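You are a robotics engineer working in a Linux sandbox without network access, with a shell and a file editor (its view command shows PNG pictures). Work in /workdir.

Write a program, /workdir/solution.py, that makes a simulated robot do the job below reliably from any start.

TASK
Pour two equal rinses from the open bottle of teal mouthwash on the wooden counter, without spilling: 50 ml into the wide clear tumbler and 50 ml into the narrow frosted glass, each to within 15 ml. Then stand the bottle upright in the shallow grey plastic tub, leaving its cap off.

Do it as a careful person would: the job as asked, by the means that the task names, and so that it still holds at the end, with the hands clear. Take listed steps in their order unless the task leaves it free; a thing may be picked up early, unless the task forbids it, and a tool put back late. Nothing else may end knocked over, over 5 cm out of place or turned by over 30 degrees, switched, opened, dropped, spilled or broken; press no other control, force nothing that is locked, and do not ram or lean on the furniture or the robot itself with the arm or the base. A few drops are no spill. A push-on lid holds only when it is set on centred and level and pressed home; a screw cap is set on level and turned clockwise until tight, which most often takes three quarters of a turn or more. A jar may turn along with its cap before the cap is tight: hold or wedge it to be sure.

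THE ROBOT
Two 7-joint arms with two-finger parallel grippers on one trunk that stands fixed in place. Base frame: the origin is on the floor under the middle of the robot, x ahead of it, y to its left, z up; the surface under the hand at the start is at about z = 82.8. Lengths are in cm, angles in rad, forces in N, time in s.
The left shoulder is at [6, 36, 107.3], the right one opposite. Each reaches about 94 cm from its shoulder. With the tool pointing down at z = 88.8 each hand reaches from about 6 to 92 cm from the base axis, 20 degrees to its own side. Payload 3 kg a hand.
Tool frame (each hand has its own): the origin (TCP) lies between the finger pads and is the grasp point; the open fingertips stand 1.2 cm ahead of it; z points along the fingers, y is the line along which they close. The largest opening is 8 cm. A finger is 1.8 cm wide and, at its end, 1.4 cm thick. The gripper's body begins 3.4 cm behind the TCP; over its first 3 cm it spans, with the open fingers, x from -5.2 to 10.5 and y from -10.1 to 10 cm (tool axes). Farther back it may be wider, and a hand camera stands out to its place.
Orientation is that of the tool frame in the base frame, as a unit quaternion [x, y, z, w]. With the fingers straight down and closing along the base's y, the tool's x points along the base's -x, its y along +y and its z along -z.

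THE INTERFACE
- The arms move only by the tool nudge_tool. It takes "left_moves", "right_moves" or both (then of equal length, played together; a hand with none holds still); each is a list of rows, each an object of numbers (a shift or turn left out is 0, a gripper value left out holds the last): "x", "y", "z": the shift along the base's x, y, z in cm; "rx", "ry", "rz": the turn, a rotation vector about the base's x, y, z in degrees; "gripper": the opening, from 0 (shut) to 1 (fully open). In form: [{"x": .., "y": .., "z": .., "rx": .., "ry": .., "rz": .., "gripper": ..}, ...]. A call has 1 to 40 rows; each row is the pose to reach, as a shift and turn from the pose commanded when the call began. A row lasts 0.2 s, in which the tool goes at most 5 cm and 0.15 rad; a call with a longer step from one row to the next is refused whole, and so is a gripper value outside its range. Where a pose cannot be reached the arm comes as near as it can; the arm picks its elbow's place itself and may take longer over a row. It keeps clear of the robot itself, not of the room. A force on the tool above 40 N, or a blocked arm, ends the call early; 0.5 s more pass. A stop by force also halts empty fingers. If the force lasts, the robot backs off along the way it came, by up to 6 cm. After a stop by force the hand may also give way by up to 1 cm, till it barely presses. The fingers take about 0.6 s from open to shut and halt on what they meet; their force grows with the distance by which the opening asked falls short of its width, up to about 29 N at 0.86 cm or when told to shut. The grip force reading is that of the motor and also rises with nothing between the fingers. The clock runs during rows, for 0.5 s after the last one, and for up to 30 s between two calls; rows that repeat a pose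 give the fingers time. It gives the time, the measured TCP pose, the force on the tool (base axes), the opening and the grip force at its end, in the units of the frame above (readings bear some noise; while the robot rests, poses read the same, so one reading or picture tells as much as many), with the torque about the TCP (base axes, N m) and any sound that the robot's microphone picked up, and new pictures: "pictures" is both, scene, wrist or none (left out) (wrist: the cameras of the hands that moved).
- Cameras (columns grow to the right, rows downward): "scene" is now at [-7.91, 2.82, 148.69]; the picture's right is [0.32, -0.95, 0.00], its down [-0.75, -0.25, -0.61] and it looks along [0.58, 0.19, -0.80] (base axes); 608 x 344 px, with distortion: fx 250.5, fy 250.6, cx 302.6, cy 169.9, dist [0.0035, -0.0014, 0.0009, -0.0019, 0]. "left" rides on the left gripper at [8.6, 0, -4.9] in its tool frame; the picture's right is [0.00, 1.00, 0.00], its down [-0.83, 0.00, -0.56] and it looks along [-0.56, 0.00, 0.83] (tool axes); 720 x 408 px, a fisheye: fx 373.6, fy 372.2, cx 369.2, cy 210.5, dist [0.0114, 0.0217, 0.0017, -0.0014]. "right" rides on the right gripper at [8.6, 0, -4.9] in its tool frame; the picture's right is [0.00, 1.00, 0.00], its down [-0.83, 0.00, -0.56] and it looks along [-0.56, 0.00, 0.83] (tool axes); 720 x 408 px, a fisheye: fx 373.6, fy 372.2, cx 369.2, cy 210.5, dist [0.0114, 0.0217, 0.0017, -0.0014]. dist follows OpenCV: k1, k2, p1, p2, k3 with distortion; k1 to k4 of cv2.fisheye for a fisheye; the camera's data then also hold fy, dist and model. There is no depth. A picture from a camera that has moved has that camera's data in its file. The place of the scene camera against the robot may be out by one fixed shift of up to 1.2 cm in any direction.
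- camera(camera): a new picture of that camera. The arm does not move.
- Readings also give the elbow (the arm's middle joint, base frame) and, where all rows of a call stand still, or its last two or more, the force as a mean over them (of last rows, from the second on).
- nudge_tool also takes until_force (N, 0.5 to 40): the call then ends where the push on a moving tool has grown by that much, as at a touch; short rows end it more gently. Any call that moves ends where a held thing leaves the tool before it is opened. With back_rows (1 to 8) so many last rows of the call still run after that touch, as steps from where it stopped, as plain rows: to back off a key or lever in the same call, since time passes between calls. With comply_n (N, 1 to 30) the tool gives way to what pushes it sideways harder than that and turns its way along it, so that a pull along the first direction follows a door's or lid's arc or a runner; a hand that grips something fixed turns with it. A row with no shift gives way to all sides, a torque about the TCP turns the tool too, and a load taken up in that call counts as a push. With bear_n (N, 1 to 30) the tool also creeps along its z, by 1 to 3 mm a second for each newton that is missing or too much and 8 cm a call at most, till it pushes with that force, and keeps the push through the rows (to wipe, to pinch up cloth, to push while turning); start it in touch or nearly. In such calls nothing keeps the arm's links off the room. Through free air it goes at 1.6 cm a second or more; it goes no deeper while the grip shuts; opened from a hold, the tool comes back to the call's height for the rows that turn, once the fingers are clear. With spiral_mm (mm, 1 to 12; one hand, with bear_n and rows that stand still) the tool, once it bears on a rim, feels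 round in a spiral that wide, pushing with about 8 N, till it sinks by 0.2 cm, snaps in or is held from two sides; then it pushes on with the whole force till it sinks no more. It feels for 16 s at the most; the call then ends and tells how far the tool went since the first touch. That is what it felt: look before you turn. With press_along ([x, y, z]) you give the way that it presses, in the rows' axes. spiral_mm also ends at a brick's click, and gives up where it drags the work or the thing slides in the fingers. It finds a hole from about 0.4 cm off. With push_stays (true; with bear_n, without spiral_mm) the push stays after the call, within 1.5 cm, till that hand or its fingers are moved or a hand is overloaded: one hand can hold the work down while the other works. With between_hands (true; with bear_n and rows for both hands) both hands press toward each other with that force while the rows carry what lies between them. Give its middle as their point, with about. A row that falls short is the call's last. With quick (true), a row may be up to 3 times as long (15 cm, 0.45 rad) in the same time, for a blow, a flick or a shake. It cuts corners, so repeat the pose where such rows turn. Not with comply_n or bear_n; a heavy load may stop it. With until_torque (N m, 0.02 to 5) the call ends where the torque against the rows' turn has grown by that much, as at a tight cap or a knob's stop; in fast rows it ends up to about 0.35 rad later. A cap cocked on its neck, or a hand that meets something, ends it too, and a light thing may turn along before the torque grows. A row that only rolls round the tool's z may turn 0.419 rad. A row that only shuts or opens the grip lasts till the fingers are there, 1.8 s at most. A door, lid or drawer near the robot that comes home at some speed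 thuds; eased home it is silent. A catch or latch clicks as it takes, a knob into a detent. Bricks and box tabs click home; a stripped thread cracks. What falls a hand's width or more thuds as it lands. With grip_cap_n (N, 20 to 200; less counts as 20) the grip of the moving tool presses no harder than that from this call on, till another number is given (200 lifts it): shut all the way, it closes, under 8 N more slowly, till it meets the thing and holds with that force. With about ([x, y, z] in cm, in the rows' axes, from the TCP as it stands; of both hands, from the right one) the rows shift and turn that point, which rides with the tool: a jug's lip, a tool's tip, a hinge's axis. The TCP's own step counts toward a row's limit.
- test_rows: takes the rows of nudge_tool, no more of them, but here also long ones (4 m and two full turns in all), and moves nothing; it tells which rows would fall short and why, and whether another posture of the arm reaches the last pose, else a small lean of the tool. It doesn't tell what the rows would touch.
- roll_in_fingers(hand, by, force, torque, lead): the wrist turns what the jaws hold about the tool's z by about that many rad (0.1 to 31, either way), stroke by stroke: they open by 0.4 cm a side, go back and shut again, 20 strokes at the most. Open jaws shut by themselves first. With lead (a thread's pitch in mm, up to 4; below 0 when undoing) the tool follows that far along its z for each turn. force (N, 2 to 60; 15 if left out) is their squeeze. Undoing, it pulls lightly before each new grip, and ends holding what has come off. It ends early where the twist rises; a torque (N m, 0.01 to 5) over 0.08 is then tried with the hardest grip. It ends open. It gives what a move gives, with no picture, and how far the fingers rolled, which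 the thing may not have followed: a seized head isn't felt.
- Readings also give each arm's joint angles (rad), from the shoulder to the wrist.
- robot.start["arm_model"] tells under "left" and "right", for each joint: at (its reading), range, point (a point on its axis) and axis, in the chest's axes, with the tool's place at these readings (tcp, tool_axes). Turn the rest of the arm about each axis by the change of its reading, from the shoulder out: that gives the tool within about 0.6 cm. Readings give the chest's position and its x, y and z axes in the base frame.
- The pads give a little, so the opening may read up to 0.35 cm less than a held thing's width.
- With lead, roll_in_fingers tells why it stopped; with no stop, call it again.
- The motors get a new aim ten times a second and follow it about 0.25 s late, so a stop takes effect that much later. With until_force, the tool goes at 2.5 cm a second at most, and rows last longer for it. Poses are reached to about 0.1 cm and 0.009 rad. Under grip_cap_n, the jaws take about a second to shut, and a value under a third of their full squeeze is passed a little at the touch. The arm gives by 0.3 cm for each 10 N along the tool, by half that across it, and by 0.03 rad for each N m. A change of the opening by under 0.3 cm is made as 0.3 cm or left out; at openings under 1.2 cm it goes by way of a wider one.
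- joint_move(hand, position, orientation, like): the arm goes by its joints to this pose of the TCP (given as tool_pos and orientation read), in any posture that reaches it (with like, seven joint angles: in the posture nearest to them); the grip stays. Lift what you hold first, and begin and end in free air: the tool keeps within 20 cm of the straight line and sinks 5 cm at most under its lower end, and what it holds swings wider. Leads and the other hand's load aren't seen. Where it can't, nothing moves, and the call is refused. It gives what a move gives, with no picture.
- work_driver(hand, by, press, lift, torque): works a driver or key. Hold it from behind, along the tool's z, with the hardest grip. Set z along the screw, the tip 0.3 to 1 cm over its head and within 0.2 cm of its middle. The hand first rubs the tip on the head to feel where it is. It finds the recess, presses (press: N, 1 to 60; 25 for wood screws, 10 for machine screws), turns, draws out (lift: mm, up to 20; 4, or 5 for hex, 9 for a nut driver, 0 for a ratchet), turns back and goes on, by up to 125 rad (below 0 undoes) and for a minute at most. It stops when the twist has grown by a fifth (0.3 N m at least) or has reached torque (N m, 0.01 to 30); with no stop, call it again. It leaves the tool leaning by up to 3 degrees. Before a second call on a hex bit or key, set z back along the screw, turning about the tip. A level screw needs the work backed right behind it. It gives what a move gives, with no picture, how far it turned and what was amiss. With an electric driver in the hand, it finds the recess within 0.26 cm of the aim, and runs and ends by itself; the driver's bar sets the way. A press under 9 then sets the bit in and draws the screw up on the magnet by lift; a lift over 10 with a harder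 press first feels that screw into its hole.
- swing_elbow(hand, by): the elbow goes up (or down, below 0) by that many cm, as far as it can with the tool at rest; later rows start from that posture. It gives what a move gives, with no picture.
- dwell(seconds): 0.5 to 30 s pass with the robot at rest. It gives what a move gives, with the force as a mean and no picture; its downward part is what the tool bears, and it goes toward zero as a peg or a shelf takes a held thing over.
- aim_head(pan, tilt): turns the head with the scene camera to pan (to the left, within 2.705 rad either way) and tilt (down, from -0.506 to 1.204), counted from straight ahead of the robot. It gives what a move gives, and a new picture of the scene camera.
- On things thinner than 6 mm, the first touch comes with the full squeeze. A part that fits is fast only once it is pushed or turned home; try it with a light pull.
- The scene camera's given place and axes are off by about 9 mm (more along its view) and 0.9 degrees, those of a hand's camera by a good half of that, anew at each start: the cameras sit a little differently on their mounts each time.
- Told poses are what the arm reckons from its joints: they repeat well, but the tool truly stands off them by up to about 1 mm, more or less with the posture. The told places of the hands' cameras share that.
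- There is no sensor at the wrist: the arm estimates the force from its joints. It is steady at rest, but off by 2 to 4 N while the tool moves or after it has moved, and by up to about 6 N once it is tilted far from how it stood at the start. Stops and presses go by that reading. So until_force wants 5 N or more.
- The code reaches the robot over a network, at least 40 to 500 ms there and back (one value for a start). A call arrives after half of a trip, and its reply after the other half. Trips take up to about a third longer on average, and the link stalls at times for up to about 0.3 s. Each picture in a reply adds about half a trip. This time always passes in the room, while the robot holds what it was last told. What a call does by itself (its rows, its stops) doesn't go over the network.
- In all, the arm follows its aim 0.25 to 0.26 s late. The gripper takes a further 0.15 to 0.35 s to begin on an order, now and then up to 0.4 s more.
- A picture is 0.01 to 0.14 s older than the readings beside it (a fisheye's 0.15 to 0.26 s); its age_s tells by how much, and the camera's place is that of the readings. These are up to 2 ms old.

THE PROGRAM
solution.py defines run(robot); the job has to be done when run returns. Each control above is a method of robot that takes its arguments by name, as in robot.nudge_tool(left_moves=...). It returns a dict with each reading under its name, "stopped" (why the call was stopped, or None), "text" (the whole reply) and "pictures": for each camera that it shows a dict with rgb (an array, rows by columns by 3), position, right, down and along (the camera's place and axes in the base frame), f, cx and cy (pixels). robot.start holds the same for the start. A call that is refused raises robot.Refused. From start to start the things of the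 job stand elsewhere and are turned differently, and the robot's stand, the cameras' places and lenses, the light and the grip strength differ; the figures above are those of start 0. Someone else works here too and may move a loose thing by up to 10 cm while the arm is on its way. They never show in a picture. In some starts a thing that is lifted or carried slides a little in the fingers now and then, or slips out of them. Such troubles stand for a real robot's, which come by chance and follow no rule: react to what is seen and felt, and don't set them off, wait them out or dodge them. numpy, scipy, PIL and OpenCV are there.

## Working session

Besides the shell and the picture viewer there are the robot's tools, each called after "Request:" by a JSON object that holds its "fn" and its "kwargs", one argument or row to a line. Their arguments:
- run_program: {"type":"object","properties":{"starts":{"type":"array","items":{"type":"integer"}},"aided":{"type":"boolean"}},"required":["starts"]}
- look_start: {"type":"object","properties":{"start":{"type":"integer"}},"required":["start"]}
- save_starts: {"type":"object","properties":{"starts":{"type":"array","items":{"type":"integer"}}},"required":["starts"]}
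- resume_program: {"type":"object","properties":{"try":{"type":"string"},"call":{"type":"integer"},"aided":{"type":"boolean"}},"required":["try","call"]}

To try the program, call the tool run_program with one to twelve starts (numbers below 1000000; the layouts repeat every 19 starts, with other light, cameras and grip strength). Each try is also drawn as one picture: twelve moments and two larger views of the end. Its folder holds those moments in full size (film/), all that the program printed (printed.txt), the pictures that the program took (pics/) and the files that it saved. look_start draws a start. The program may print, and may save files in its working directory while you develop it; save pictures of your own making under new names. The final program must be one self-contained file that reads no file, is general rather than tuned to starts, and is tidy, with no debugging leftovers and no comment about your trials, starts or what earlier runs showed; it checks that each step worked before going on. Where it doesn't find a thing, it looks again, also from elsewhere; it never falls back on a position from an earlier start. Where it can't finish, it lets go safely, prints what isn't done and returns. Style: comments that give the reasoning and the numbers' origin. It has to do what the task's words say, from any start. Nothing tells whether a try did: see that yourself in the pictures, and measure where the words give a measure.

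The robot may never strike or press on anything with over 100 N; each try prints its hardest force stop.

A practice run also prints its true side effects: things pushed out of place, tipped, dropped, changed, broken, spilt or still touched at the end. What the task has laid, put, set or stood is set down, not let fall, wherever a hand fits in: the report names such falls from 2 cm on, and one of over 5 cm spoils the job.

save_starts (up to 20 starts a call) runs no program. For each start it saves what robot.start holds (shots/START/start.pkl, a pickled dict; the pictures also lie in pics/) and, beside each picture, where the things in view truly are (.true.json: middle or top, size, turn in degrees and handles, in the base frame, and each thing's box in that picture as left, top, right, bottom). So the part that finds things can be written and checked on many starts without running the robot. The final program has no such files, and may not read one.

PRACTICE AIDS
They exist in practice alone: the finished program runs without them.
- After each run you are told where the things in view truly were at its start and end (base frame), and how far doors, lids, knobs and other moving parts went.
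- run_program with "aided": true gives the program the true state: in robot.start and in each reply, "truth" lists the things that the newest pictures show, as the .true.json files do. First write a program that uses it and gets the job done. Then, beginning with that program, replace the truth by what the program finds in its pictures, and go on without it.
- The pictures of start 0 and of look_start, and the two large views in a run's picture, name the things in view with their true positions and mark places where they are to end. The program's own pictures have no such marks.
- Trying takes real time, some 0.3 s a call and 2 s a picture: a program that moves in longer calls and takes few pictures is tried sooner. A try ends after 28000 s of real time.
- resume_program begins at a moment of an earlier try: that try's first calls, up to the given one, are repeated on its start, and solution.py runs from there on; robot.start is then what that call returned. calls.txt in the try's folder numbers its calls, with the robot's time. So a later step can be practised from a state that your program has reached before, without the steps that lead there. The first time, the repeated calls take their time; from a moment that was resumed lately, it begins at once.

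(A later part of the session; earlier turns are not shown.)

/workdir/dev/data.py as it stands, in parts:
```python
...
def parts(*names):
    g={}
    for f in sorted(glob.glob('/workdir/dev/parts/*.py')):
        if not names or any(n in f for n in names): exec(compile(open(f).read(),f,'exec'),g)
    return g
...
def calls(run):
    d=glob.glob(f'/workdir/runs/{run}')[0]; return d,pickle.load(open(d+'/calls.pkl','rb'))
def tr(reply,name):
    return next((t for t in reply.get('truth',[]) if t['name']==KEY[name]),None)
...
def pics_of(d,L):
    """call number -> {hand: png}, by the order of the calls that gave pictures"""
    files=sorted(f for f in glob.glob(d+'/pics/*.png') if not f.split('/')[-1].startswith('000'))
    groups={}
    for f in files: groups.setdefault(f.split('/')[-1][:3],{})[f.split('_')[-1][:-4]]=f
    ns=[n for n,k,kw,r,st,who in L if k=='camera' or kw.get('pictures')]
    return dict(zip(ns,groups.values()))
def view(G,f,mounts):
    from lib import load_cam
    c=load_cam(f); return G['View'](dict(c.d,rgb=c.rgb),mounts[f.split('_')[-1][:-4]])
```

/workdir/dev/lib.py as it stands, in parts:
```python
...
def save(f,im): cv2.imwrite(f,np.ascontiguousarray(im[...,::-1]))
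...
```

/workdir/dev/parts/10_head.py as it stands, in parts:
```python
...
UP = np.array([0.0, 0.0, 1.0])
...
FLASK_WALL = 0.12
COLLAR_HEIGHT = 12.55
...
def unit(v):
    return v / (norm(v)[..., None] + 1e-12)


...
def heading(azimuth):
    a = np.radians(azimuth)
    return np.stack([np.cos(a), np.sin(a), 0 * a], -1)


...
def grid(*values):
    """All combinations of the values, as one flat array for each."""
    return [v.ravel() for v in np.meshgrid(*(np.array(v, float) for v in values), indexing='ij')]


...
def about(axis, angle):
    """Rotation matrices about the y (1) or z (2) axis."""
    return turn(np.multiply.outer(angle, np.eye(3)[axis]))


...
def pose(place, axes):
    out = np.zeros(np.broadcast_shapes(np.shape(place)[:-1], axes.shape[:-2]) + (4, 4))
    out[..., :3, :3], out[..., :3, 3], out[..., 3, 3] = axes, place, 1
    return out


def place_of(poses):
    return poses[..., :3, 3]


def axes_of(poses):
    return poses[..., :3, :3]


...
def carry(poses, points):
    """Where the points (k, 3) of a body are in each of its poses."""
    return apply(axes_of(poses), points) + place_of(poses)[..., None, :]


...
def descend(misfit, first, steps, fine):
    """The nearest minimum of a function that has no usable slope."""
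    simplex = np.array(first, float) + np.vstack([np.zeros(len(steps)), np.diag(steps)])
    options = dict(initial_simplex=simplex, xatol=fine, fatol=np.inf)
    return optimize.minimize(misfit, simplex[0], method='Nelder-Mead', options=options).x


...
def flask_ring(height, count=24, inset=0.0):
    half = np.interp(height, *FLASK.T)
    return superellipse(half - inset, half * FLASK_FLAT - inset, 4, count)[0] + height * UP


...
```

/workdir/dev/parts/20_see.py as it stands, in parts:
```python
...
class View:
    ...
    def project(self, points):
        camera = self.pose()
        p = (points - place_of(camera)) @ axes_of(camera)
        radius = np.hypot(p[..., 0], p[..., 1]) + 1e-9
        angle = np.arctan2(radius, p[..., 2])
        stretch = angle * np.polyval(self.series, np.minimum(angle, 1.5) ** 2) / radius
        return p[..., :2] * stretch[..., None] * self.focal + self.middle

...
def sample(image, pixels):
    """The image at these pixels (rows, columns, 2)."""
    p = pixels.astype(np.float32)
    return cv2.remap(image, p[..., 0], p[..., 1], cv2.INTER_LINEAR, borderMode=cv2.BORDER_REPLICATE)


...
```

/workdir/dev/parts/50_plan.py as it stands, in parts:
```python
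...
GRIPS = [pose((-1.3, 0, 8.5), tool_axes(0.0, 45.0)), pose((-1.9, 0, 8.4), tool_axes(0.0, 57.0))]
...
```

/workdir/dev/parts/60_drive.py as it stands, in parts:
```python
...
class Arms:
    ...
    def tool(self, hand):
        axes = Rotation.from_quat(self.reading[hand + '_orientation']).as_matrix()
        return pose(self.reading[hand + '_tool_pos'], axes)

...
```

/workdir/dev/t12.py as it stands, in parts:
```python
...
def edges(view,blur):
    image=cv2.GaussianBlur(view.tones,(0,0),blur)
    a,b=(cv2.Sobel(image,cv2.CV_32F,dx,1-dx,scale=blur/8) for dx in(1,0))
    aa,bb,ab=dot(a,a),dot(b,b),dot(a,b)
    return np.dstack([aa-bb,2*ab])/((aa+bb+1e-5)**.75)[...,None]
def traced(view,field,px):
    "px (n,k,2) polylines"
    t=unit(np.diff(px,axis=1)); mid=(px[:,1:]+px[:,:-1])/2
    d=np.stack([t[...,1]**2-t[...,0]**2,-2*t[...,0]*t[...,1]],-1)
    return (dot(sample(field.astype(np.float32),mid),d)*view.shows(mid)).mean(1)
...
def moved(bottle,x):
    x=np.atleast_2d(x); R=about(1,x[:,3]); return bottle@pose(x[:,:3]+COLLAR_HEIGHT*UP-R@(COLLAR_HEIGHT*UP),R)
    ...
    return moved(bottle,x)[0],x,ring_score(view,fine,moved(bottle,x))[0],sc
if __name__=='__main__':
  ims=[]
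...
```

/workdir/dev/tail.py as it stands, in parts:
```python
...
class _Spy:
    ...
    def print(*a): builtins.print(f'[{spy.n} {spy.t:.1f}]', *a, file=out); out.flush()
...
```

View /tmp/m.png

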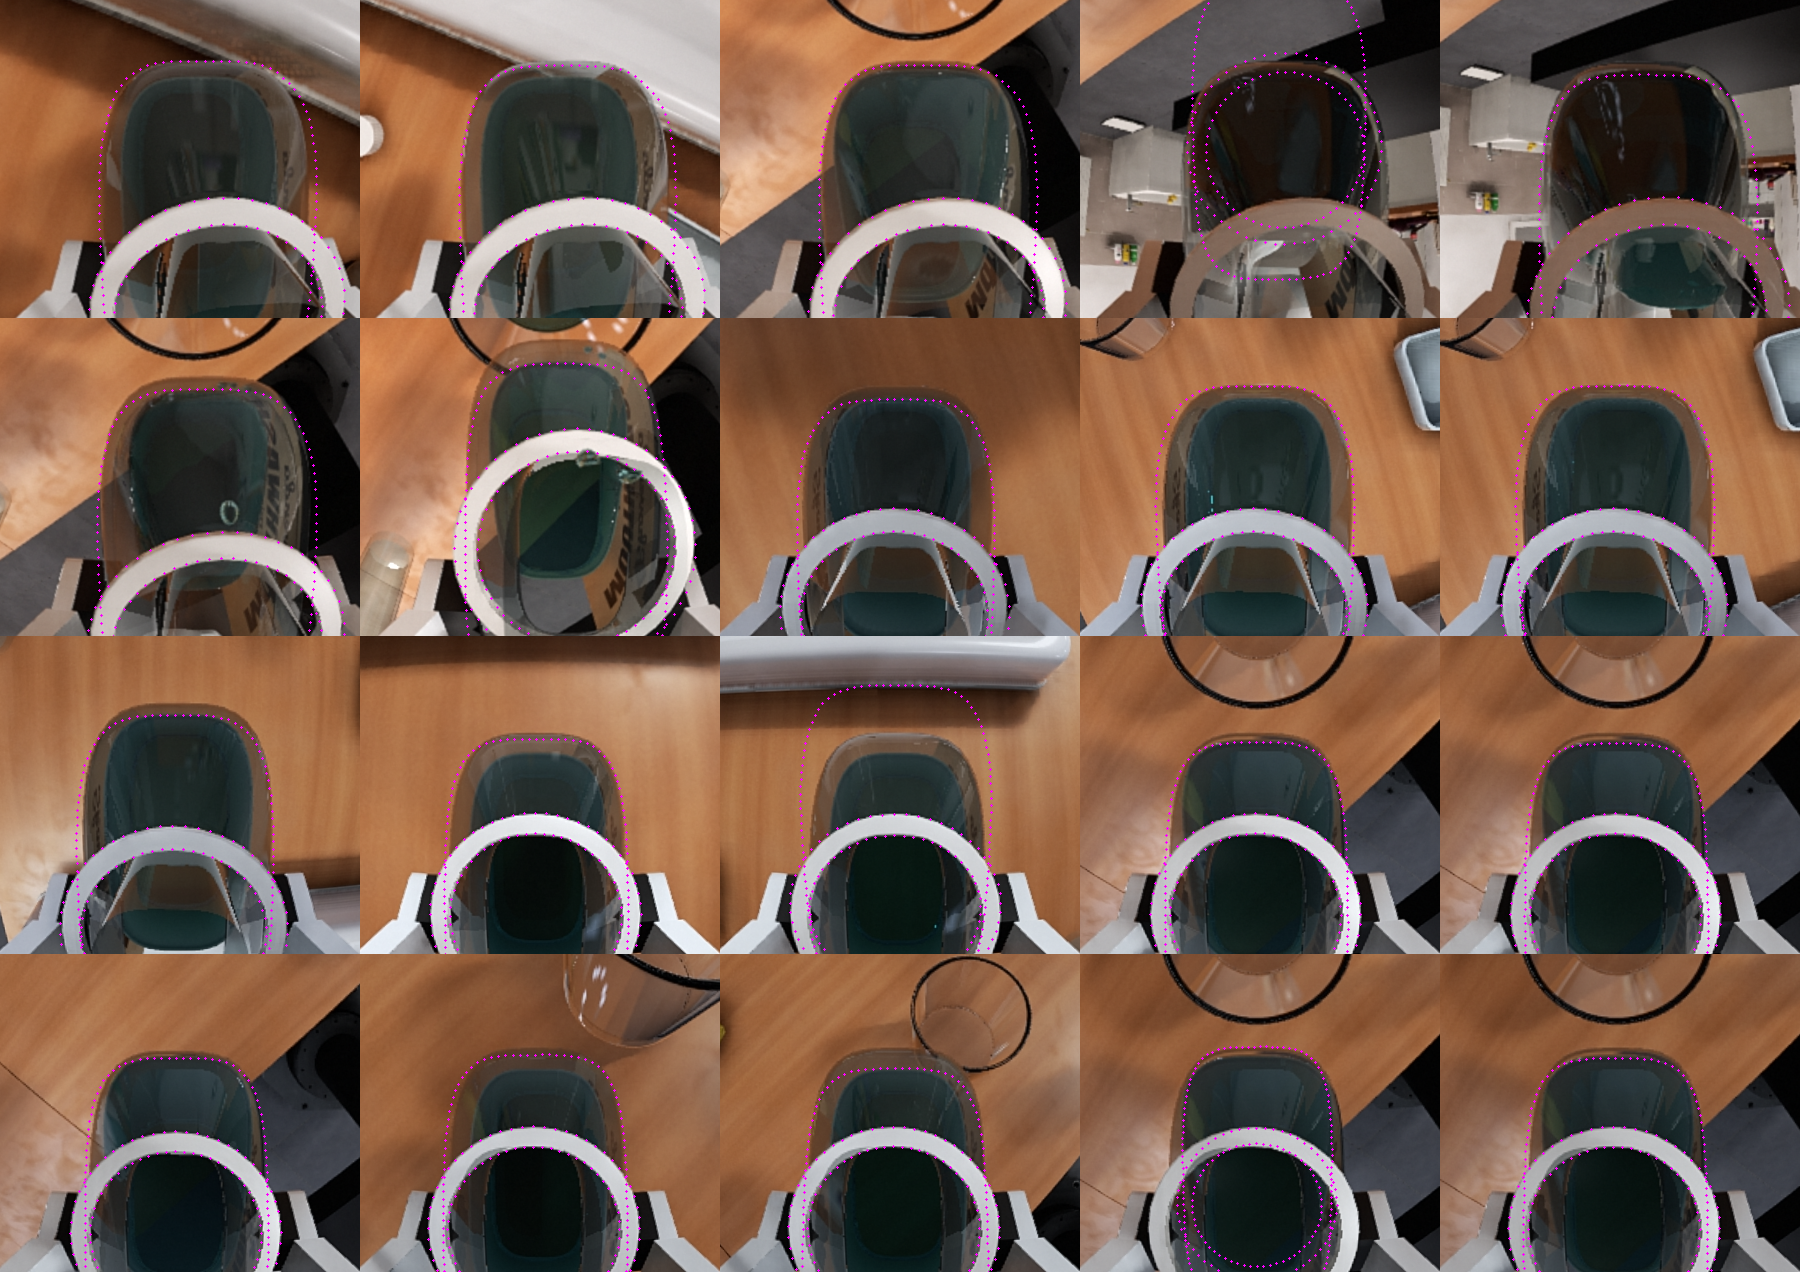

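```bash
cd /workdir/dev; cat > t13.py <<'E'
from t12 import *
A=heading(np.linspace(-180,180,91))
def rings(view,B,g):
    cam=(place_of(view.pose())-place_of(B[0]))@axes_of(B[0]); out=[]
    for r,s in((g[0],-1),(g[1],1)):
        facing=s*((cam-A*r)*A).sum(1)>0
        out.append(A*r+(COLLAR_HEIGHT+g[2]*(0.5-facing))[:,None]*UP)
    return out
def rs(view,f,B,g): return sum(traced(view,f,view.project(carry(B,r))) for r in rings(view,B,g))
items=[]
for run in ('009_start8','009_start3'):
    d,L=calls(run); P=pics_of(d,L)
    for i,(n,k,kw,r,st,who) in enumerate(L[:-1]):
        if k=='camera' and who in('track','grasp') and tr(r,'bottle'):
            t=tr(r,'bottle'); h=kw['camera']; tool=st['tools'][h]; hold=L[i+1][4]['hold']
            if not hold: continue
            v=view(G,P[n][h],st['mounts']); B0=tool@np.linalg.inv(GRIPS[hold['style']])
            nominal=np.degrees(np.arctan2(-B0[2,0],B0[2,2])); ang=t['tilt']*(1 if nominal>-3 else -1)-nominal
            R=axes_of(B0)@about(1,ang); Bt=pose(np.array(t['centre'])-R@(7.3*UP),R)
            x=np.r_[(carry(Bt,COLLAR_HEIGHT*UP[None])[0]-carry(B0,COLLAR_HEIGHT*UP[None])[0])@axes_of(B0),ang]
            items.append((n,v,B0,x,[edges(v,b) for b in(5.,2.5,1.2)],hold['style']))
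def fit3(it,g,free=False):
    n,v,B0,xt,F,_=it; x=xt.copy()
    X=x+np.column_stack(grid(np.arange(-.5,.51,.05),[-.07,0,.07],np.arange(-.3,.61,.07),[0]))
    x=X[np.argmax(rs(v,F[1],moved(B0,X),g))]
    for f in F[1:]:
        x[:3]=descend(lambda u:-rs(v,f,moved(B0,np.r_[u,x[3]]),g)[0],x[:3],(.03,.03,.06),.003)
    if free:
        best=[]
        for a in np.arange(-12,12.1,2):
            u=descend(lambda u:-rs(v,F[2],moved(B0,np.r_[u,xt[3]+a]),g)[0],descend(lambda u:-rs(v,F[1],moved(B0,np.r_[u,xt[3]+a]),g)[0],x[:3],(.03,.03,.06),.003),(.02,.02,.03),.002)
            best.append((rs(v,F[2],moved(B0,np.r_[u,xt[3]+a]),g)[0],np.r_[u,xt[3]+a]))
        x=max(best,key=lambda b:b[0])[1]
    return x,rs(v,F[2],moved(B0,x),g)[0]
if __name__=='__main__':
  sub=items[::3]
  for g in [(1.34,1.66,0),(1.36,1.66,.1),(1.38,1.66,.2),(1.40,1.66,.2),(1.40,1.66,.3),(1.42,1.66,.3),(1.44,1.66,.3),(1.44,1.66,.4)]:
    R=[fit3(it,g) for it in sub]; print(g,np.mean([r[1] for r in R]).round(3),np.mean([r[0]-it[3] for r,it in zip(R,sub)],0).round(2))
E
time python t13.py
```

```text
(1.34, 1.66, 0) 0.797 [ 0.13 -0.    0.26  0.  ]
(1.36, 1.66, 0.1) 0.814 [0.12 0.   0.2  0.  ]
(1.38, 1.66, 0.2) 0.805 [ 0.11 -0.    0.16  0.  ]
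(1.4, 1.66, 0.2) 0.731 [ 0.1  -0.    0.17  0.  ]
(1.4, 1.66, 0.3) 0.769 [ 0.09 -0.    0.12  0.  ]
(1.42, 1.66, 0.3) 0.688 [ 0.09 -0.    0.13  0.  ]
(1.44, 1.66, 0.3) 0.591 [0.08 0.   0.11 0.  ]
(1.44, 1.66, 0.4) 0.636 [0.08 0.   0.07 0.  ]
real	0m4.363s
user	0m4.199s
sys	0m0.355s
```

```bash
cd /workdir/dev; cat > t14.py <<'E'
from t13 import *
sub=items[::2]
for g in [(1.35,1.66,.1),(1.355,1.66,.15),(1.365,1.66,.15),(1.36,1.66,.2),(1.37,1.66,.2),(1.37,1.66,.25),(1.38,1.66,.25),(1.38,1.66,.3),(1.39,1.66,.35),(1.40,1.66,.4)]:
    R=[fit3(it,g) for it in sub]; print(g,np.mean([r[1] for r in R]).round(3),np.mean([r[0]-it[3] for r,it in zip(R,sub)],0).round(2))
for g in[(1.365,1.66,.2)]:
  for it in items:
    x,s=fit3(it,g); y,s2=fit3(it,g,True); print(it[0],it[5],'true',it[3].round(2),'fit',x.round(2),'%.2f'%s,'free',y.round(2),'%.2f'%s2)
E
time python t14.py
```

```text
(1.35, 1.66, 0.1) 0.835 [0.12 0.02 0.21 0.  ]
(1.355, 1.66, 0.15) 0.836 [0.12 0.02 0.19 0.  ]
(1.365, 1.66, 0.15) 0.831 [0.11 0.02 0.2  0.  ]
(1.36, 1.66, 0.2) 0.83 [0.11 0.02 0.17 0.  ]
(1.37, 1.66, 0.2) 0.836 [0.1  0.02 0.16 0.  ]
(1.37, 1.66, 0.25) 0.83 [0.1  0.02 0.15 0.  ]
(1.38, 1.66, 0.25) 0.826 [0.1  0.02 0.14 0.  ]
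(1.38, 1.66, 0.3) 0.813 [0.1  0.02 0.14 0.  ]
(1.39, 1.66, 0.35) 0.794 [0.09 0.02 0.12 0.  ]
(1.4, 1.66, 0.4) 0.77 [0.09 0.02 0.1  0.  ]
26 1 true [-0.09 -0.    0.07  0.91] fit [-0.02 -0.06  0.26  0.91] 0.64 free [-0.01 -0.06  0.21 -3.09] 0.67
28 1 true [-0.09  0.04  0.03  0.91] fit [-0.04 -0.05  0.26  0.91] 0.61 free [-0.02 -0.05  0.23 -3.09] 0.64
34 1 true [-0.13 -0.04  0.13  0.11] fit [-0.02 -0.05  0.26  0.11] 0.69 free [-0.02 -0.04  0.24 -1.89] 0.70
37 1 true [-0.21  0.02  0.08 -0.35] fit [-0.06 -0.05  0.32 -0.35] 0.42 free [-0.07 -0.04  0.22 -2.35] 0.48
51 1 true [-0.18  0.02  0.09 -0.62] fit [ 0.   -0.04  0.34 -0.62] 0.41 free [-0.01 -0.03  0.19 -4.62] 0.46
67 1 true [-0.23 -0.02  0.08 -3.51] fit [-0.14 -0.06  0.27 -3.51] 0.63 free [-0.12 -0.07  0.15 -9.51] 0.66
75 1 true [ 0.87  0.03 -0.48  0.77] fit [ 0.99 -0.02 -0.3   0.77] 1.03 free [ 0.99 -0.02 -0.3   0.77] 1.03
26 1 true [ 0.1  -0.   -0.    0.03] fit [0.11 0.08 0.14 0.03] 0.75 free [ 0.12  0.08  0.12 -1.97] 0.76
28 1 true [ 0.04  0.01 -0.02 -0.09] fit [ 0.08  0.07  0.12 -0.09] 0.75 free [ 0.09  0.07  0.13 -2.09] 0.77
39 1 true [ 0.04  0.01 -0.02 -0.09] fit [ 0.09  0.05  0.11 -0.09] 0.75 free [ 0.1   0.05  0.1  -2.09] 0.77
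42 1 true [0.18 0.02 0.08 0.51] fit [0.12 0.06 0.14 0.51] 0.75 free [ 0.13  0.06  0.14 -1.49] 0.76
54 0 true [-0.21  0.01 -0.05 -0.1 ] fit [-0.06  0.03  0.15 -0.1 ] 0.95 free [-0.07  0.03  0.16 -4.1 ] 0.96
56 0 true [-0.26 -0.04  0.01 -0.1 ] fit [-0.12 -0.    0.16 -0.1 ] 0.96 free [-0.12  0.    0.17 -2.1 ] 0.96
62 0 true [-0.3  -0.   -0.14 -0.38] fit [-0.14  0.07  0.08 -0.38] 0.96 free [-0.14  0.07  0.1  -2.38] 0.97
63 0 true [-0.3  -0.   -0.14 -0.38] fit [-0.14  0.07  0.08 -0.38] 0.96 free [-0.14  0.07  0.1  -2.38] 0.97
68 0 true [-0.22  0.04 -0.11  0.21] fit [-0.04  0.08  0.12  0.21] 0.94 free [-0.04  0.08  0.13 -3.79] 0.95
80 0 true [-0.15  0.01 -0.02  0.  ] fit [0.02 0.08 0.19 0.  ] 1.01 free [ 0.02  0.08  0.18 -4.  ] 1.03
82 0 true [-0.11  0.07  0.05  0.9 ] fit [-0.03  0.09  0.26  0.9 ] 0.99 free [ 0.03  0.09  0.23 12.9 ] 0.99
88 0 true [-0.11  0.03 -0.06  0.  ] fit [0.02 0.09 0.11 0.  ] 0.98 free [ 0.02  0.09  0.1  -4.  ] 0.99
89 0 true [-0.11  0.03 -0.06  0.  ] fit [0.04 0.08 0.1  0.  ] 0.98 free [ 0.04  0.08  0.09 -4.  ] 0.99
94 0 true [-0.1   0.02 -0.09  0.41] fit [0.04 0.09 0.19 0.41] 0.98 free [ 0.05  0.09  0.17 -3.59] 0.98
real	0m16.345s
user	0m16.175s
sys	0m0.332s
```

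```bash
cd /workdir/dev; python - <<'E'
from data import *
G=parts(); globals().update(G)
d,L=calls('009_start8')
for n,k,kw,r,st,who in L[26:]:
    t,b=tr(r,'tumbler'),tr(r,'bottle'); tool=st['tools']['right']
    if k=='camera' and n in(41,43,45,47,55,57,59,61): continue
    if k=='dwell' : continue
    print(n,k,kw,who,r.get('time_s'),t and (t['centre'],t['tilt']),b and (((b['centre']-place_of(tool))@axes_of(tool)).round(2),b['tilt']),r.get('right_force'),r.get('right_grasp_force'),r.get('right_gripper_width'))
E
cat /workdir/runs/008_start21/log.txt /workdir/runs/008_start23/log.txt
```

```text
27 nudge_tool {'right_moves': 6} follow 61.0 ([57.0, -9.0, 87.4], 0) (array([ 7.95,  0.01, -9.11]), 1) [2.1, 4.0, -2.3] 20.0 4.1
28 camera {'camera': 'right'} track None ([57.0, -9.0, 87.4], 0) (array([ 0.86, -0.04,  1.83]), 1) None None None
29 test_rows {'right_moves': 31} travel None ([57.0, -9.0, 87.4], 0) (array([ 0.86, -0.04,  1.83]), 1) None None None
30 nudge_tool {'right_moves': 13} follow 65.3 ([57.0, -9.0, 87.4], 0) (array([-31.04,  11.81, -13.56]), 33) [2.5, -0.2, -2.0] 19.8 4.1
31 test_rows {'left_moves': 17} travel None ([57.0, -9.0, 87.4], 0) (array([ 0.94, -0.  ,  1.81]), 33) None None None
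32 nudge_tool {'left_moves': 18} follow 70.4 ([57.0, -9.0, 87.4], 0) (array([ 0.94, -0.  ,  1.81]), 33) [0.4, -0.3, -1.3] 20.3 4.1
33 camera {'camera': 'left'} observe None ([57.0, -9.0, 87.4], 0) (array([0.94, 0.04, 1.77]), 33) None None None
34 camera {'camera': 'right'} track None ([57.0, -9.0, 87.4], 0) (array([0.94, 0.04, 1.77]), 33) None None None
35 nudge_tool {'right_moves': 7} follow 73.2 ([57.0, -9.0, 87.4], 0) (array([-1.33, -0.01,  4.77]), 70) [-0.1, -1.4, -3.4] 19.6 4.1
36 camera {'camera': 'left'} fill None ([57.0, -9.0, 87.4], 0) (array([0.83, 0.04, 1.84]), 70) None None None
37 camera {'camera': 'right'} track None ([57.0, -9.0, 87.4], 0) (array([ 0.89, -0.02,  1.8 ]), 70) None None None
38 nudge_tool {'right_moves': 4} follow 75.6 ([57.0, -9.0, 87.4], 0) (array([0.71, 0.04, 1.69]), 79) [-0.3, -2.4, -3.2] 19.8 4.1
39 camera {'camera': 'left'} fill None ([57.0, -9.0, 87.4], 0) (array([ 0.93, -0.02,  1.81]), 79) None None None
49 camera {'camera': 'left'} fill None ([57.0, -9.0, 87.4], 0) (array([ 0.94, -0.02,  1.81]), 78) None None None
51 camera {'camera': 'right'} track None ([57.0, -9.0, 87.4], 0) (array([ 0.94, -0.02,  1.81]), 78) None None None
52 nudge_tool {'right_moves': 2} follow 86.3 ([57.0, -9.0, 87.4], 0) (array([ 1.33, -0.06,  1.7 ]), 83) [-0.7, -2.7, -1.5] 20.0 4.1
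53 camera {'camera': 'left'} fill None ([57.0, -9.0, 87.4], 0) (array([0.97, 0.01, 1.75]), 83) None None None
63 camera {'camera': 'left'} fill None ([57.0, -9.0, 87.4], 0) (array([0.93, 0.01, 1.76]), 82) None None None
65 nudge_tool {'right_moves': 8} follow 97.8 ([57.0, -9.0, 87.4], 0) (array([-0.03, -0.08, -2.05]), 30) [1.5, 2.2, -2.6] 20.2 4.07
66 camera {'camera': 'left'} fill None ([57.0, -9.0, 87.4], 0) (array([1.12, 0.02, 1.93]), 30) None None None
67 camera {'camera': 'right'} track None ([57.0, -9.0, 87.4], 0) (array([1.12, 0.02, 1.93]), 30) None None None
68 test_rows {'left_moves': 17} travel None ([57.0, -9.0, 87.4], 0) (array([1.12, 0.02, 1.93]), 30) None None None
69 nudge_tool {'left_moves': 17} follow 103.2 ([57.0, -9.0, 87.4], 0) (array([ 1.05, -0.05,  1.93]), 29) [1.1, -0.2, -1.6] 19.3 4.07
70 test_rows {'right_moves': 24} travel None ([57.0, -9.0, 87.4], 0) (array([1.1 , 0.03, 1.92]), 29) None None None
71 nudge_tool {'right_moves': 6} follow 105.4 ([57.0, -9.0, 87.4], 0) (array([ 1.82, -0.82,  3.32]), 29) [1.4, 0.4, 0.1] 18.6 4.03
72 test_rows {'left_moves': 17} travel None ([57.0, -9.0, 87.4], 0) (array([ 1.37, -0.05,  2.76]), 29) None None None
73 nudge_tool {'left_moves': 18} follow 110.4 ([57.0, -9.0, 87.4], 0) (array([ 1.36, -0.05,  2.86]), 29) [2.3, 1.8, -2.2] 18.8 4.03
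74 camera {'camera': 'left'} observe None ([57.0, -9.0, 87.4], 0) (array([ 1.4 , -0.03,  2.8 ]), 29) None None None
75 camera {'camera': 'right'} track None ([57.0, -9.0, 87.4], 0) (array([ 1.4 , -0.03,  2.8 ]), 29) None None None
76 nudge_tool {'right_moves': 10} follow 114.0 ([57.9, -10.0, 87.4], 0) (array([-1.6 , -0.07,  6.36]), 60) [1.4, -0.7, -2.7] 18.5 4.03
77 camera {'camera': 'left'} fill None ([57.9, -10.0, 87.4], 0) (array([ 1.04, -0.  ,  2.85]), 60) None None None
78 nudge_tool {'right_moves': 6} follow 116.2 ([58.0, -10.1, 87.4], 0) (array([ 3.51, -0.07, -1.76]), 20) [2.5, 3.4, -2.5] 18.7 4.03
79 test_rows {'left_moves': 17} travel None ([58.0, -10.1, 87.4], 0) (array([ 0.91, -0.05,  2.85]), 20) None None None
80 nudge_tool {'left_moves': 17} follow 120.9 ([58.0, -10.1, 87.4], 0) (array([0.97, 0.02, 2.89]), 21) [0.5, 2.4, 0.6] 18.3 4.03
pre 10.9 [ 1.   0.  10.9] 0 8.0 [ 0.1  0.2 -3.4] 
in 13.4 [1. 0. 2.] 0 8.0 [ 0.   0.1 -3.3] 
up0 16.9 [1.  0.  1.9] 0 4.08 [ 0.   0.1 -3.3] 
up3 18.2 [ 1.  -0.1  1.8] 1 4.08 [ 0.   0.2 -3.3] 
up8 19.9 [ 1.1 -0.   1.9] 0 4.08 [ 0.   0.3 -3.3] 
up13 21.6 [ 1.  -0.   1.8] 0 4.08 [ 0.   0.4 -3.3] 
carry 25.0 [ 1.  -0.1  1.8] 20 4.08 [-0.1  0.9 -3.1] 
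carry 28.2 [ 1.  -0.   1.9] 1 4.08 [ 0.   0.4 -3.3] 
carry 31.1 [ 1.  -0.   1.8] 20 4.08 [-0.1  0.9 -3.1] 
carry 34.1 [ 1.  -0.   1.9] 0 4.08 [ 0.   0.4 -3.3] 
carry 37.0 [ 1.2 -0.1  2.3] 23 4.04 [-0.1  0.9 -3.1] 
carry 39.9 [ 1.1 -0.   2.3] 3 4.04 [ 0.   0.4 -3.3] 
carry 42.8 [ 1.1 -0.1  2.2] 23 4.04 [-0.1  0.9 -3.1] 
carry 45.7 [ 1.2 -0.1  2.2] 3 4.04 [ 0.   0.4 -3.3] 
carry 48.7 [ 1.1 -0.1  2.2] 23 4.04 [-0.1  0.9 -3.1] 
carry 51.6 [ 1.1 -0.1  2.2] 3 4.04 [ 0.   0.4 -3.3] 
down 54.1 [ 1.2 -0.   2.5] 5 4.04 [ 0.   0.2 -3.3] 
pre 6.9 [ 0.6  0.  10.7] 0 8.0 [1.4 0.5 1.2] 
in 8.7 [0.7 0.  1.7] 0 8.0 [1.5 0.4 1. ] 
up0 11.4 [0.7 0.  1.7] 0 4.08 [1.5 0.4 1. ] 
up3 12.3 [0.7 0.  1.7] 0 4.08 [1.4 0.4 1.2] 
up8 13.7 [ 0.7 -0.   1.7] 0 4.08 [1.3 0.4 1.3] 
up13 15.1 [ 0.7 -0.   1.7] 0 4.08 [1.2 0.5 1.5] 
carry 20.5 [0.7 0.  1.7] 20 4.08 [1.3 1.1 1.8] 
carry 23.1 [0.7 0.  1.6] 1 4.08 [1.7 1.1 1.4] 
carry 25.7 [0.7 0.  1.6] 20 4.08 [1.3 1.1 1.8] 
carry 28.2 [ 0.9 -0.   2.3] 4 4.04 [1.7 1.1 1.4] 
carry 30.8 [1.  0.  2.6] 27 4.0 [1.3 1.1 1.8] 
carry 33.6 [0.9 0.  2.7] 7 4.0 [1.6 1.1 1.4] 
carry 36.2 [0.8 0.  2.8] 29 4.0 [1.3 1.1 1.8] 
carry 38.8 [0.8 0.1 2.9] 9 4.0 [1.6 1.1 1.4] 
carry 41.5 [0.8 0.  2.9] 29 4.0 [1.3 1.1 1.8] 
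carry 44.0 [0.8 0.1 2.9] 9 4.0 [1.6 1.1 1.4] 
down 46.2 [0.8 0.1 2.9] 9 4.0 [1.9 1.  1.2] 
```

```bash
cd /workdir/dev; cat > t15.py <<'E'
from t13 import *
import matplotlib; matplotlib.use('Agg'); import matplotlib.pyplot as plt
def front(h,inset=0):
    p=flask_ring(h,144,inset); p=np.roll(p,72,0); return p[p[:,0]>2.2]
def step(view,px,w=3.):
    t=unit(np.diff(px,axis=1)); mid=(px[:,1:]+px[:,:-1])/2; n=np.stack([t[...,1],-t[...,0]],-1); n*=-np.sign(n[...,1].mean())
    im=cv2.GaussianBlur(view.tones,(0,0),1.)
    return sample(im,mid+w*n)-sample(im,mid-w*n)
fig,ax=plt.subplots(4,5,figsize=(18,11)); k=0
for j,it in enumerate(items):
    n,v,B0,xt,F,style=it; x,s=fit3(it,(1.35,1.66,.1)); 
    if moved(B0,x)[0][2,2]<.75: continue
    level=7.2 if not(j in(5,6)) else 5.5
    angs=np.arange(-20,20.1,.5); X=np.r_[x[:3]-[.1,0,.2],0]+np.outer(angs+xt[3],[0,0,0,1]); X2=np.r_[x[:3],0]+np.outer(angs+xt[3],[0,0,0,1])
    Bs=moved(B0,X2)
    a=ax.flat[k]; k+=1
    o=step(v,v.project(carry(Bs,front(9.6)))); 
    pts=np.tile(front(level,FLASK_WALL),(len(Bs),1,1)); pts[...,2]+=pts[...,0]*(-Bs[:,2,0]/Bs[:,2,2])[:,None]
    l=step(v,v.project(np.einsum('nij,nkj->nki',axes_of(Bs),pts)+place_of(Bs)[:,None]))
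    a.plot(angs,np.median(o.mean(-1),1),'k'); a.plot(angs,np.median(l[...,0]-l[...,1],1),'g'); a.plot(angs,np.median(o[...,0]-o[...,2],1),'r'); a.axvline(0); a.grid(); a.set_title(f'{n} style {style} tilt {np.degrees(np.arccos(moved(B0,x)[0][2,2])):.0f}')
plt.tight_layout(); plt.savefig('/tmp/m.png',dpi=80)
E
python t15.py 2>&1 | tail -5
```

```text
Traceback (most recent call last):
  File "/workdir/dev/t15.py", line 2, in <module>
    import matplotlib; matplotlib.use('Agg'); import matplotlib.pyplot as plt
    ^^^^^^^^^^^^^^^^^
ModuleNotFoundError: No module named 'matplotlib'
```

View /tmp/m.png

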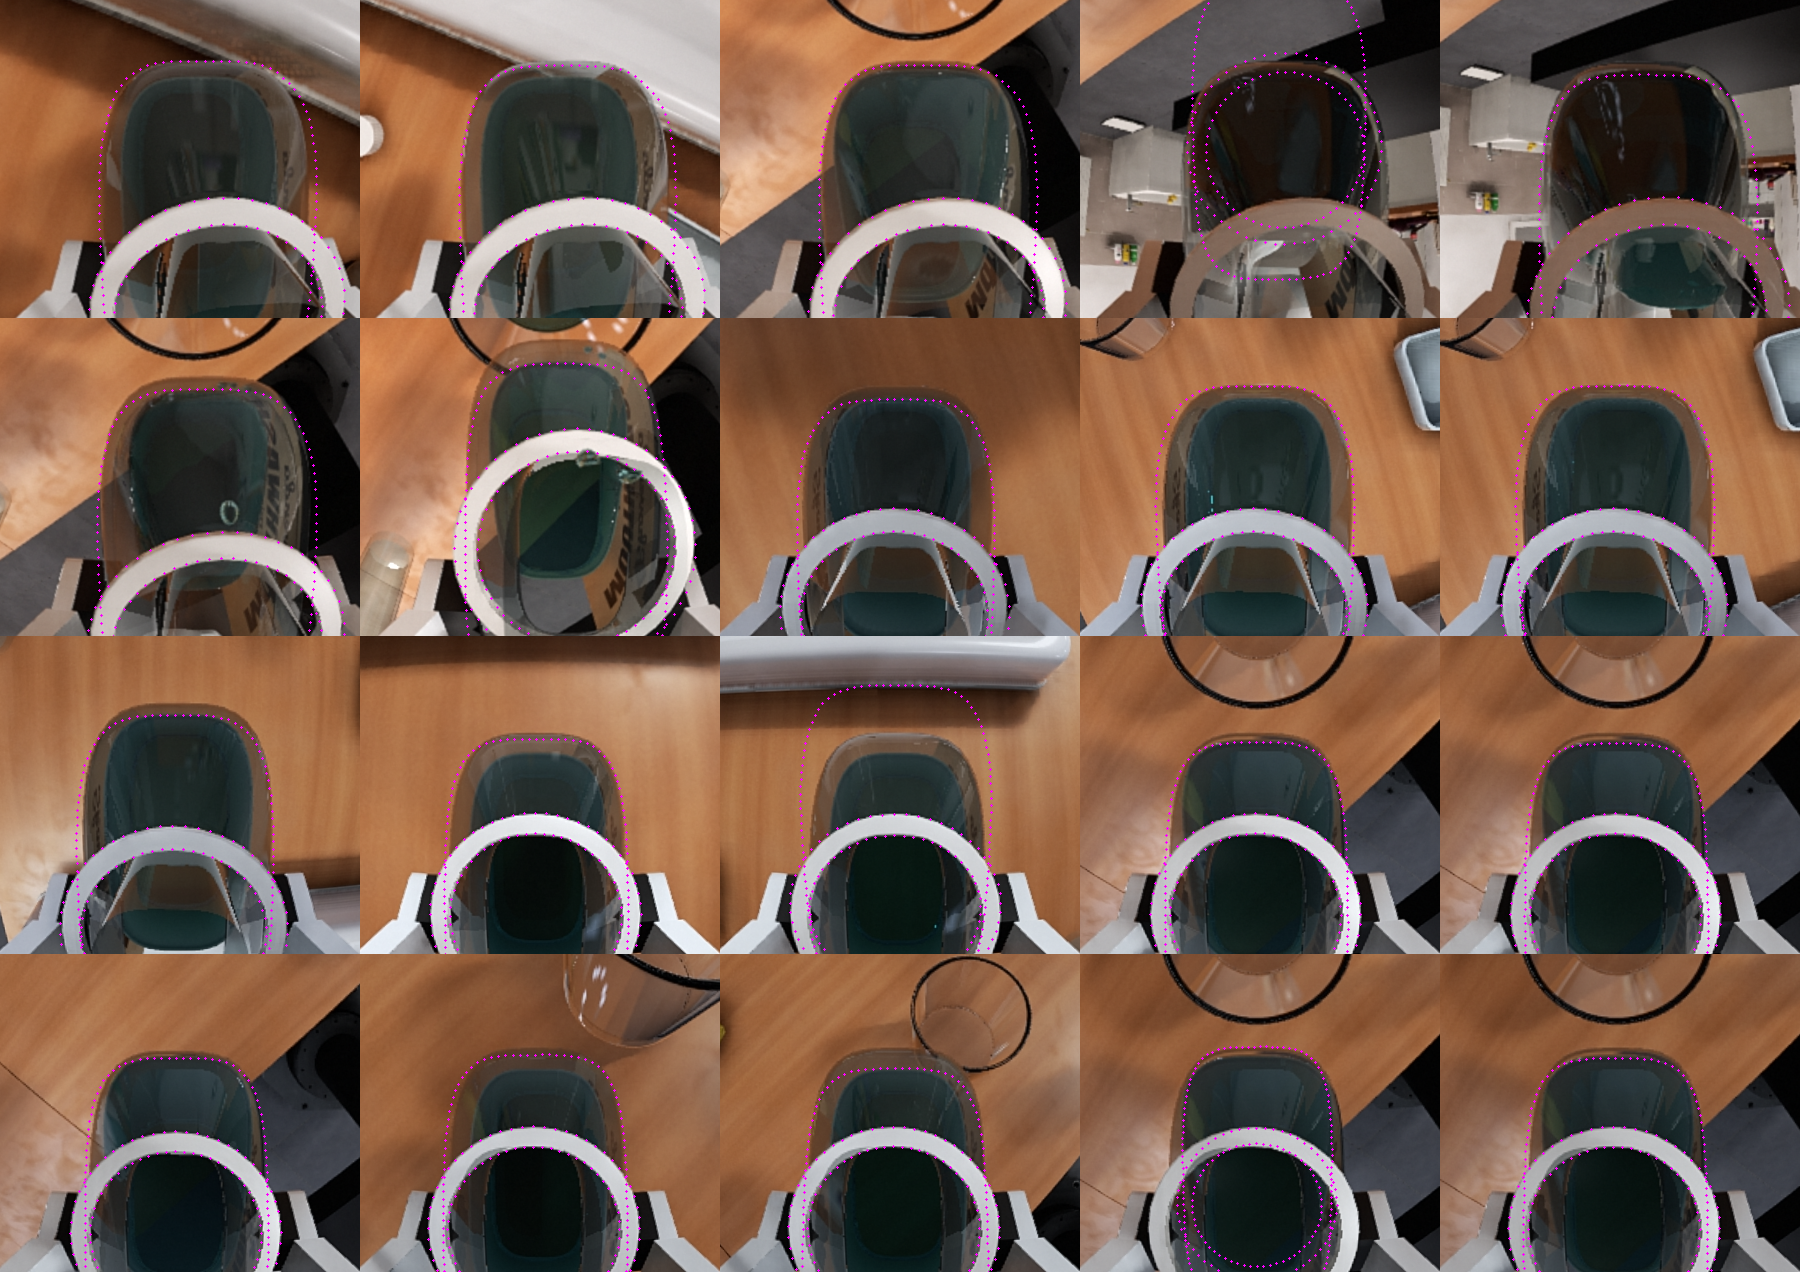

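```bash
cd /workdir/dev; cat >> lib.py <<'E'
def plot(x,ys,title='',size=(300,200),ylim=None):
    w,h=size; im=np.full((h,w,3),255,np.uint8); lo,hi=ylim or (min(np.min(y) for y in ys),max(np.max(y) for y in ys))
    X=lambda v:(np.asarray(v)-np.min(x))/(np.ptp(x)+1e-9)*(w-10)+5; Y=lambda v:h-8-(np.asarray(v)-lo)/(hi-lo+1e-9)*(h-26)
    cv2.line(im,(int(X(0)),0),(int(X(0)),h),(200,200,200)); cv2.line(im,(0,int(Y(0))),(w,int(Y(0))),(200,200,200))
    for y,c in zip(ys,[(0,0,0),(0,160,0),(220,0,0),(0,0,220),(200,120,0),(160,0,160)]*4): cv2.polylines(im,[np.c_[X(x),Y(y)].astype(np.int32)],False,c,1,cv2.LINE_AA)
    cv2.putText(im,f'{title} [{lo:.2f},{hi:.2f}]',(3,12),0,.4,(0,0,0)); cv2.rectangle(im,(0,0),(w-1,h-1),(120,120,120)); return im
def sheet(f,ims,cols):
    ims=list(ims)+[ims[0]*0]*(-len(ims)%cols); save(f,np.vstack([np.hstack(ims[i:i+cols]) for i in range(0,len(ims),cols)]))
E
python - <<'E'
s=open('t15.py').read()
s=s.replace("import matplotlib; matplotlib.use('Agg'); import matplotlib.pyplot as plt","from lib import plot,sheet").replace("fig,ax=plt.subplots(4,5,figsize=(18,11)); k=0","ims=[]").replace("    a=ax.flat[k]; k+=1\n","")
s=s[:s.index("    a.plot(")]+"    ims.append(plot(angs,[np.median(o.mean(-1),1),np.median(l[...,0]-l[...,1],1),np.median(o[...,0]-o[...,2],1)],f'{n} s{style} tilt {np.degrees(np.arccos(moved(B0,x)[0][2,2])):.0f}'))\nsheet('/tmp/m.png',ims,5)\n"
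open('t15.py','w').write(s)
E
python t15.py
```

```text
(no output)
```

View /tmp/m.png

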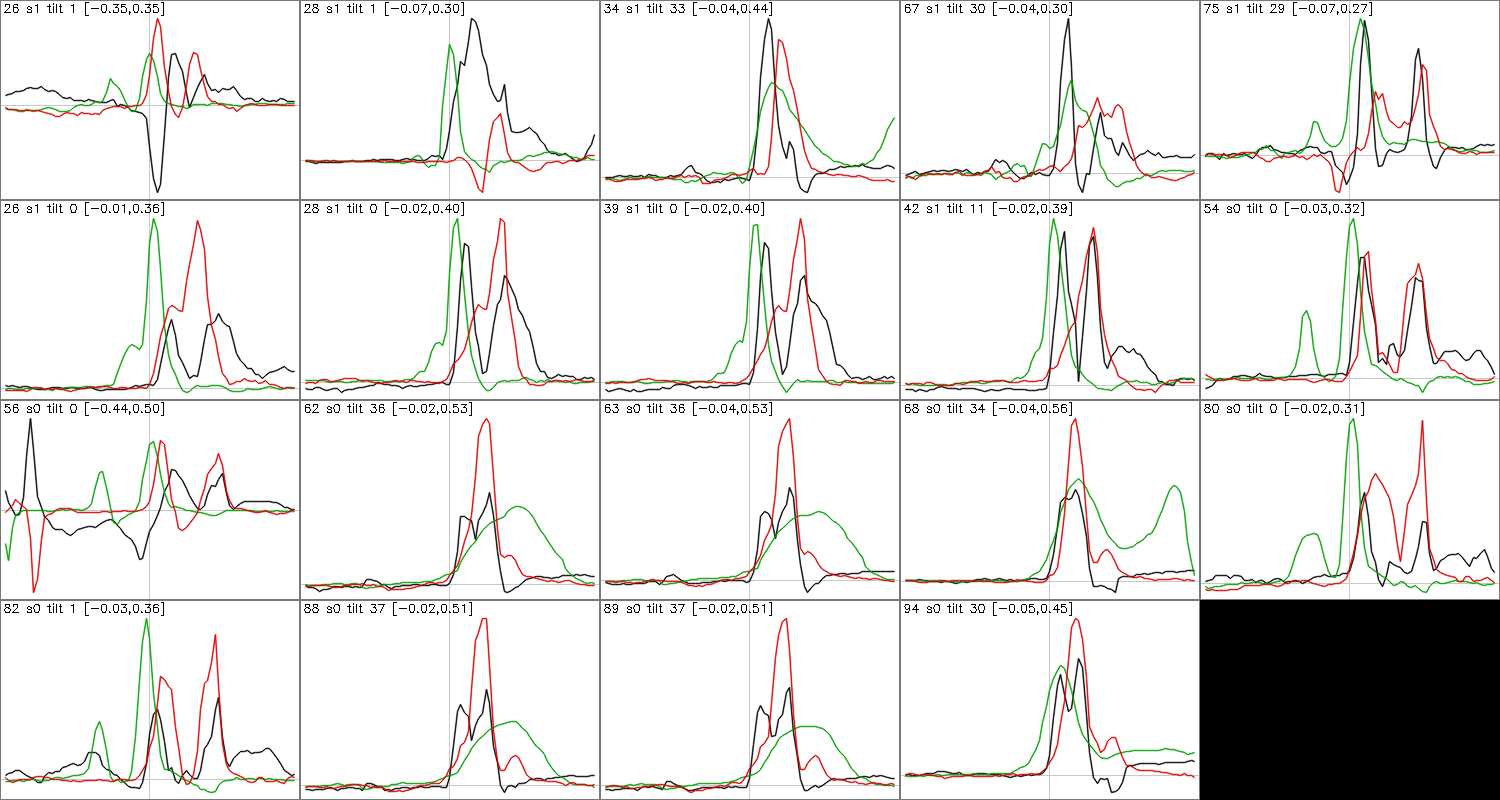

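```bash
cd /workdir/dev; python - <<'E'
s=open('parts/20_see.py').read()
print(len(s))
h=open('parts/10_head.py').read()
print(h[-400:])
E
grep -n "^class\|^def \|^# ---" parts/10_head.py parts/20_see.py
```

```text
6442
aximum(a, b), 0)


def gap_to(name, thing, points):
    """Distance of the points from a standing thing; below 0 inside it."""
    length, width, rounding, height = SOLIDS[name]
    local = np.abs((points - thing.place) @ about(2, thing.yaw))
    beside = corner(local[..., 0] - length + rounding, local[..., 1] - width + rounding) - rounding
    return corner(beside, points[..., 2] - TOP - height)

parts/10_head.py:46:class Unfinished(Exception):
parts/10_head.py:50:class Setback(Exception):
parts/10_head.py:54:# ---------------------------------------------------------------------------- geometry
parts/10_head.py:56:def norm(v):
parts/10_head.py:60:def unit(v):
parts/10_head.py:64:def dot(a, b):
parts/10_head.py:68:def across(v, axis):
parts/10_head.py:73:def heading(azimuth):
parts/10_head.py:78:def azimuth_of(v):
parts/10_head.py:82:def wrap(angle, period=360.0):
parts/10_head.py:86:def grid(*values):
parts/10_head.py:91:def turn(vector):
parts/10_head.py:97:def turn_of(matrix):
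parts/10_head.py:101:def about(axis, angle):
parts/10_head.py:106:def apply(matrix, points):
parts/10_head.py:111:def pose(place, axes):
parts/10_head.py:117:def place_of(poses):
parts/10_head.py:121:def axes_of(poses):
parts/10_head.py:125:def shifted(poses, by):
parts/10_head.py:129:def carry(poses, points):
parts/10_head.py:134:def standing(thing):
parts/10_head.py:138:def tool_axes(azimuth, pitch):
parts/10_head.py:143:def descend(misfit, first, steps, fine):
parts/10_head.py:150:def superellipse(half_x, half_y, power, count):
parts/10_head.py:158:def flask_ring(height, count=24, inset=0.0):
parts/10_head.py:163:def rim_outline(name, yaw=0.0):
parts/10_head.py:173:def corner(a, b):
parts/10_head.py:178:def gap_to(name, thing, points):
parts/20_see.py:3:# ---------------------------------------------------------------------------- pictures
parts/20_see.py:5:class View:
parts/20_see.py:57:def sample(image, pixels):
parts/20_see.py:63:class Sheet:
parts/20_see.py:88:def edge_field(view, points, step):
parts/20_see.py:101:def rim_field(view, sheet, name):
parts/20_see.py:105:def rim_score(field, sheet, name, yaw=0.0):
parts/20_see.py:118:def sight(view, name, thing, within):
```

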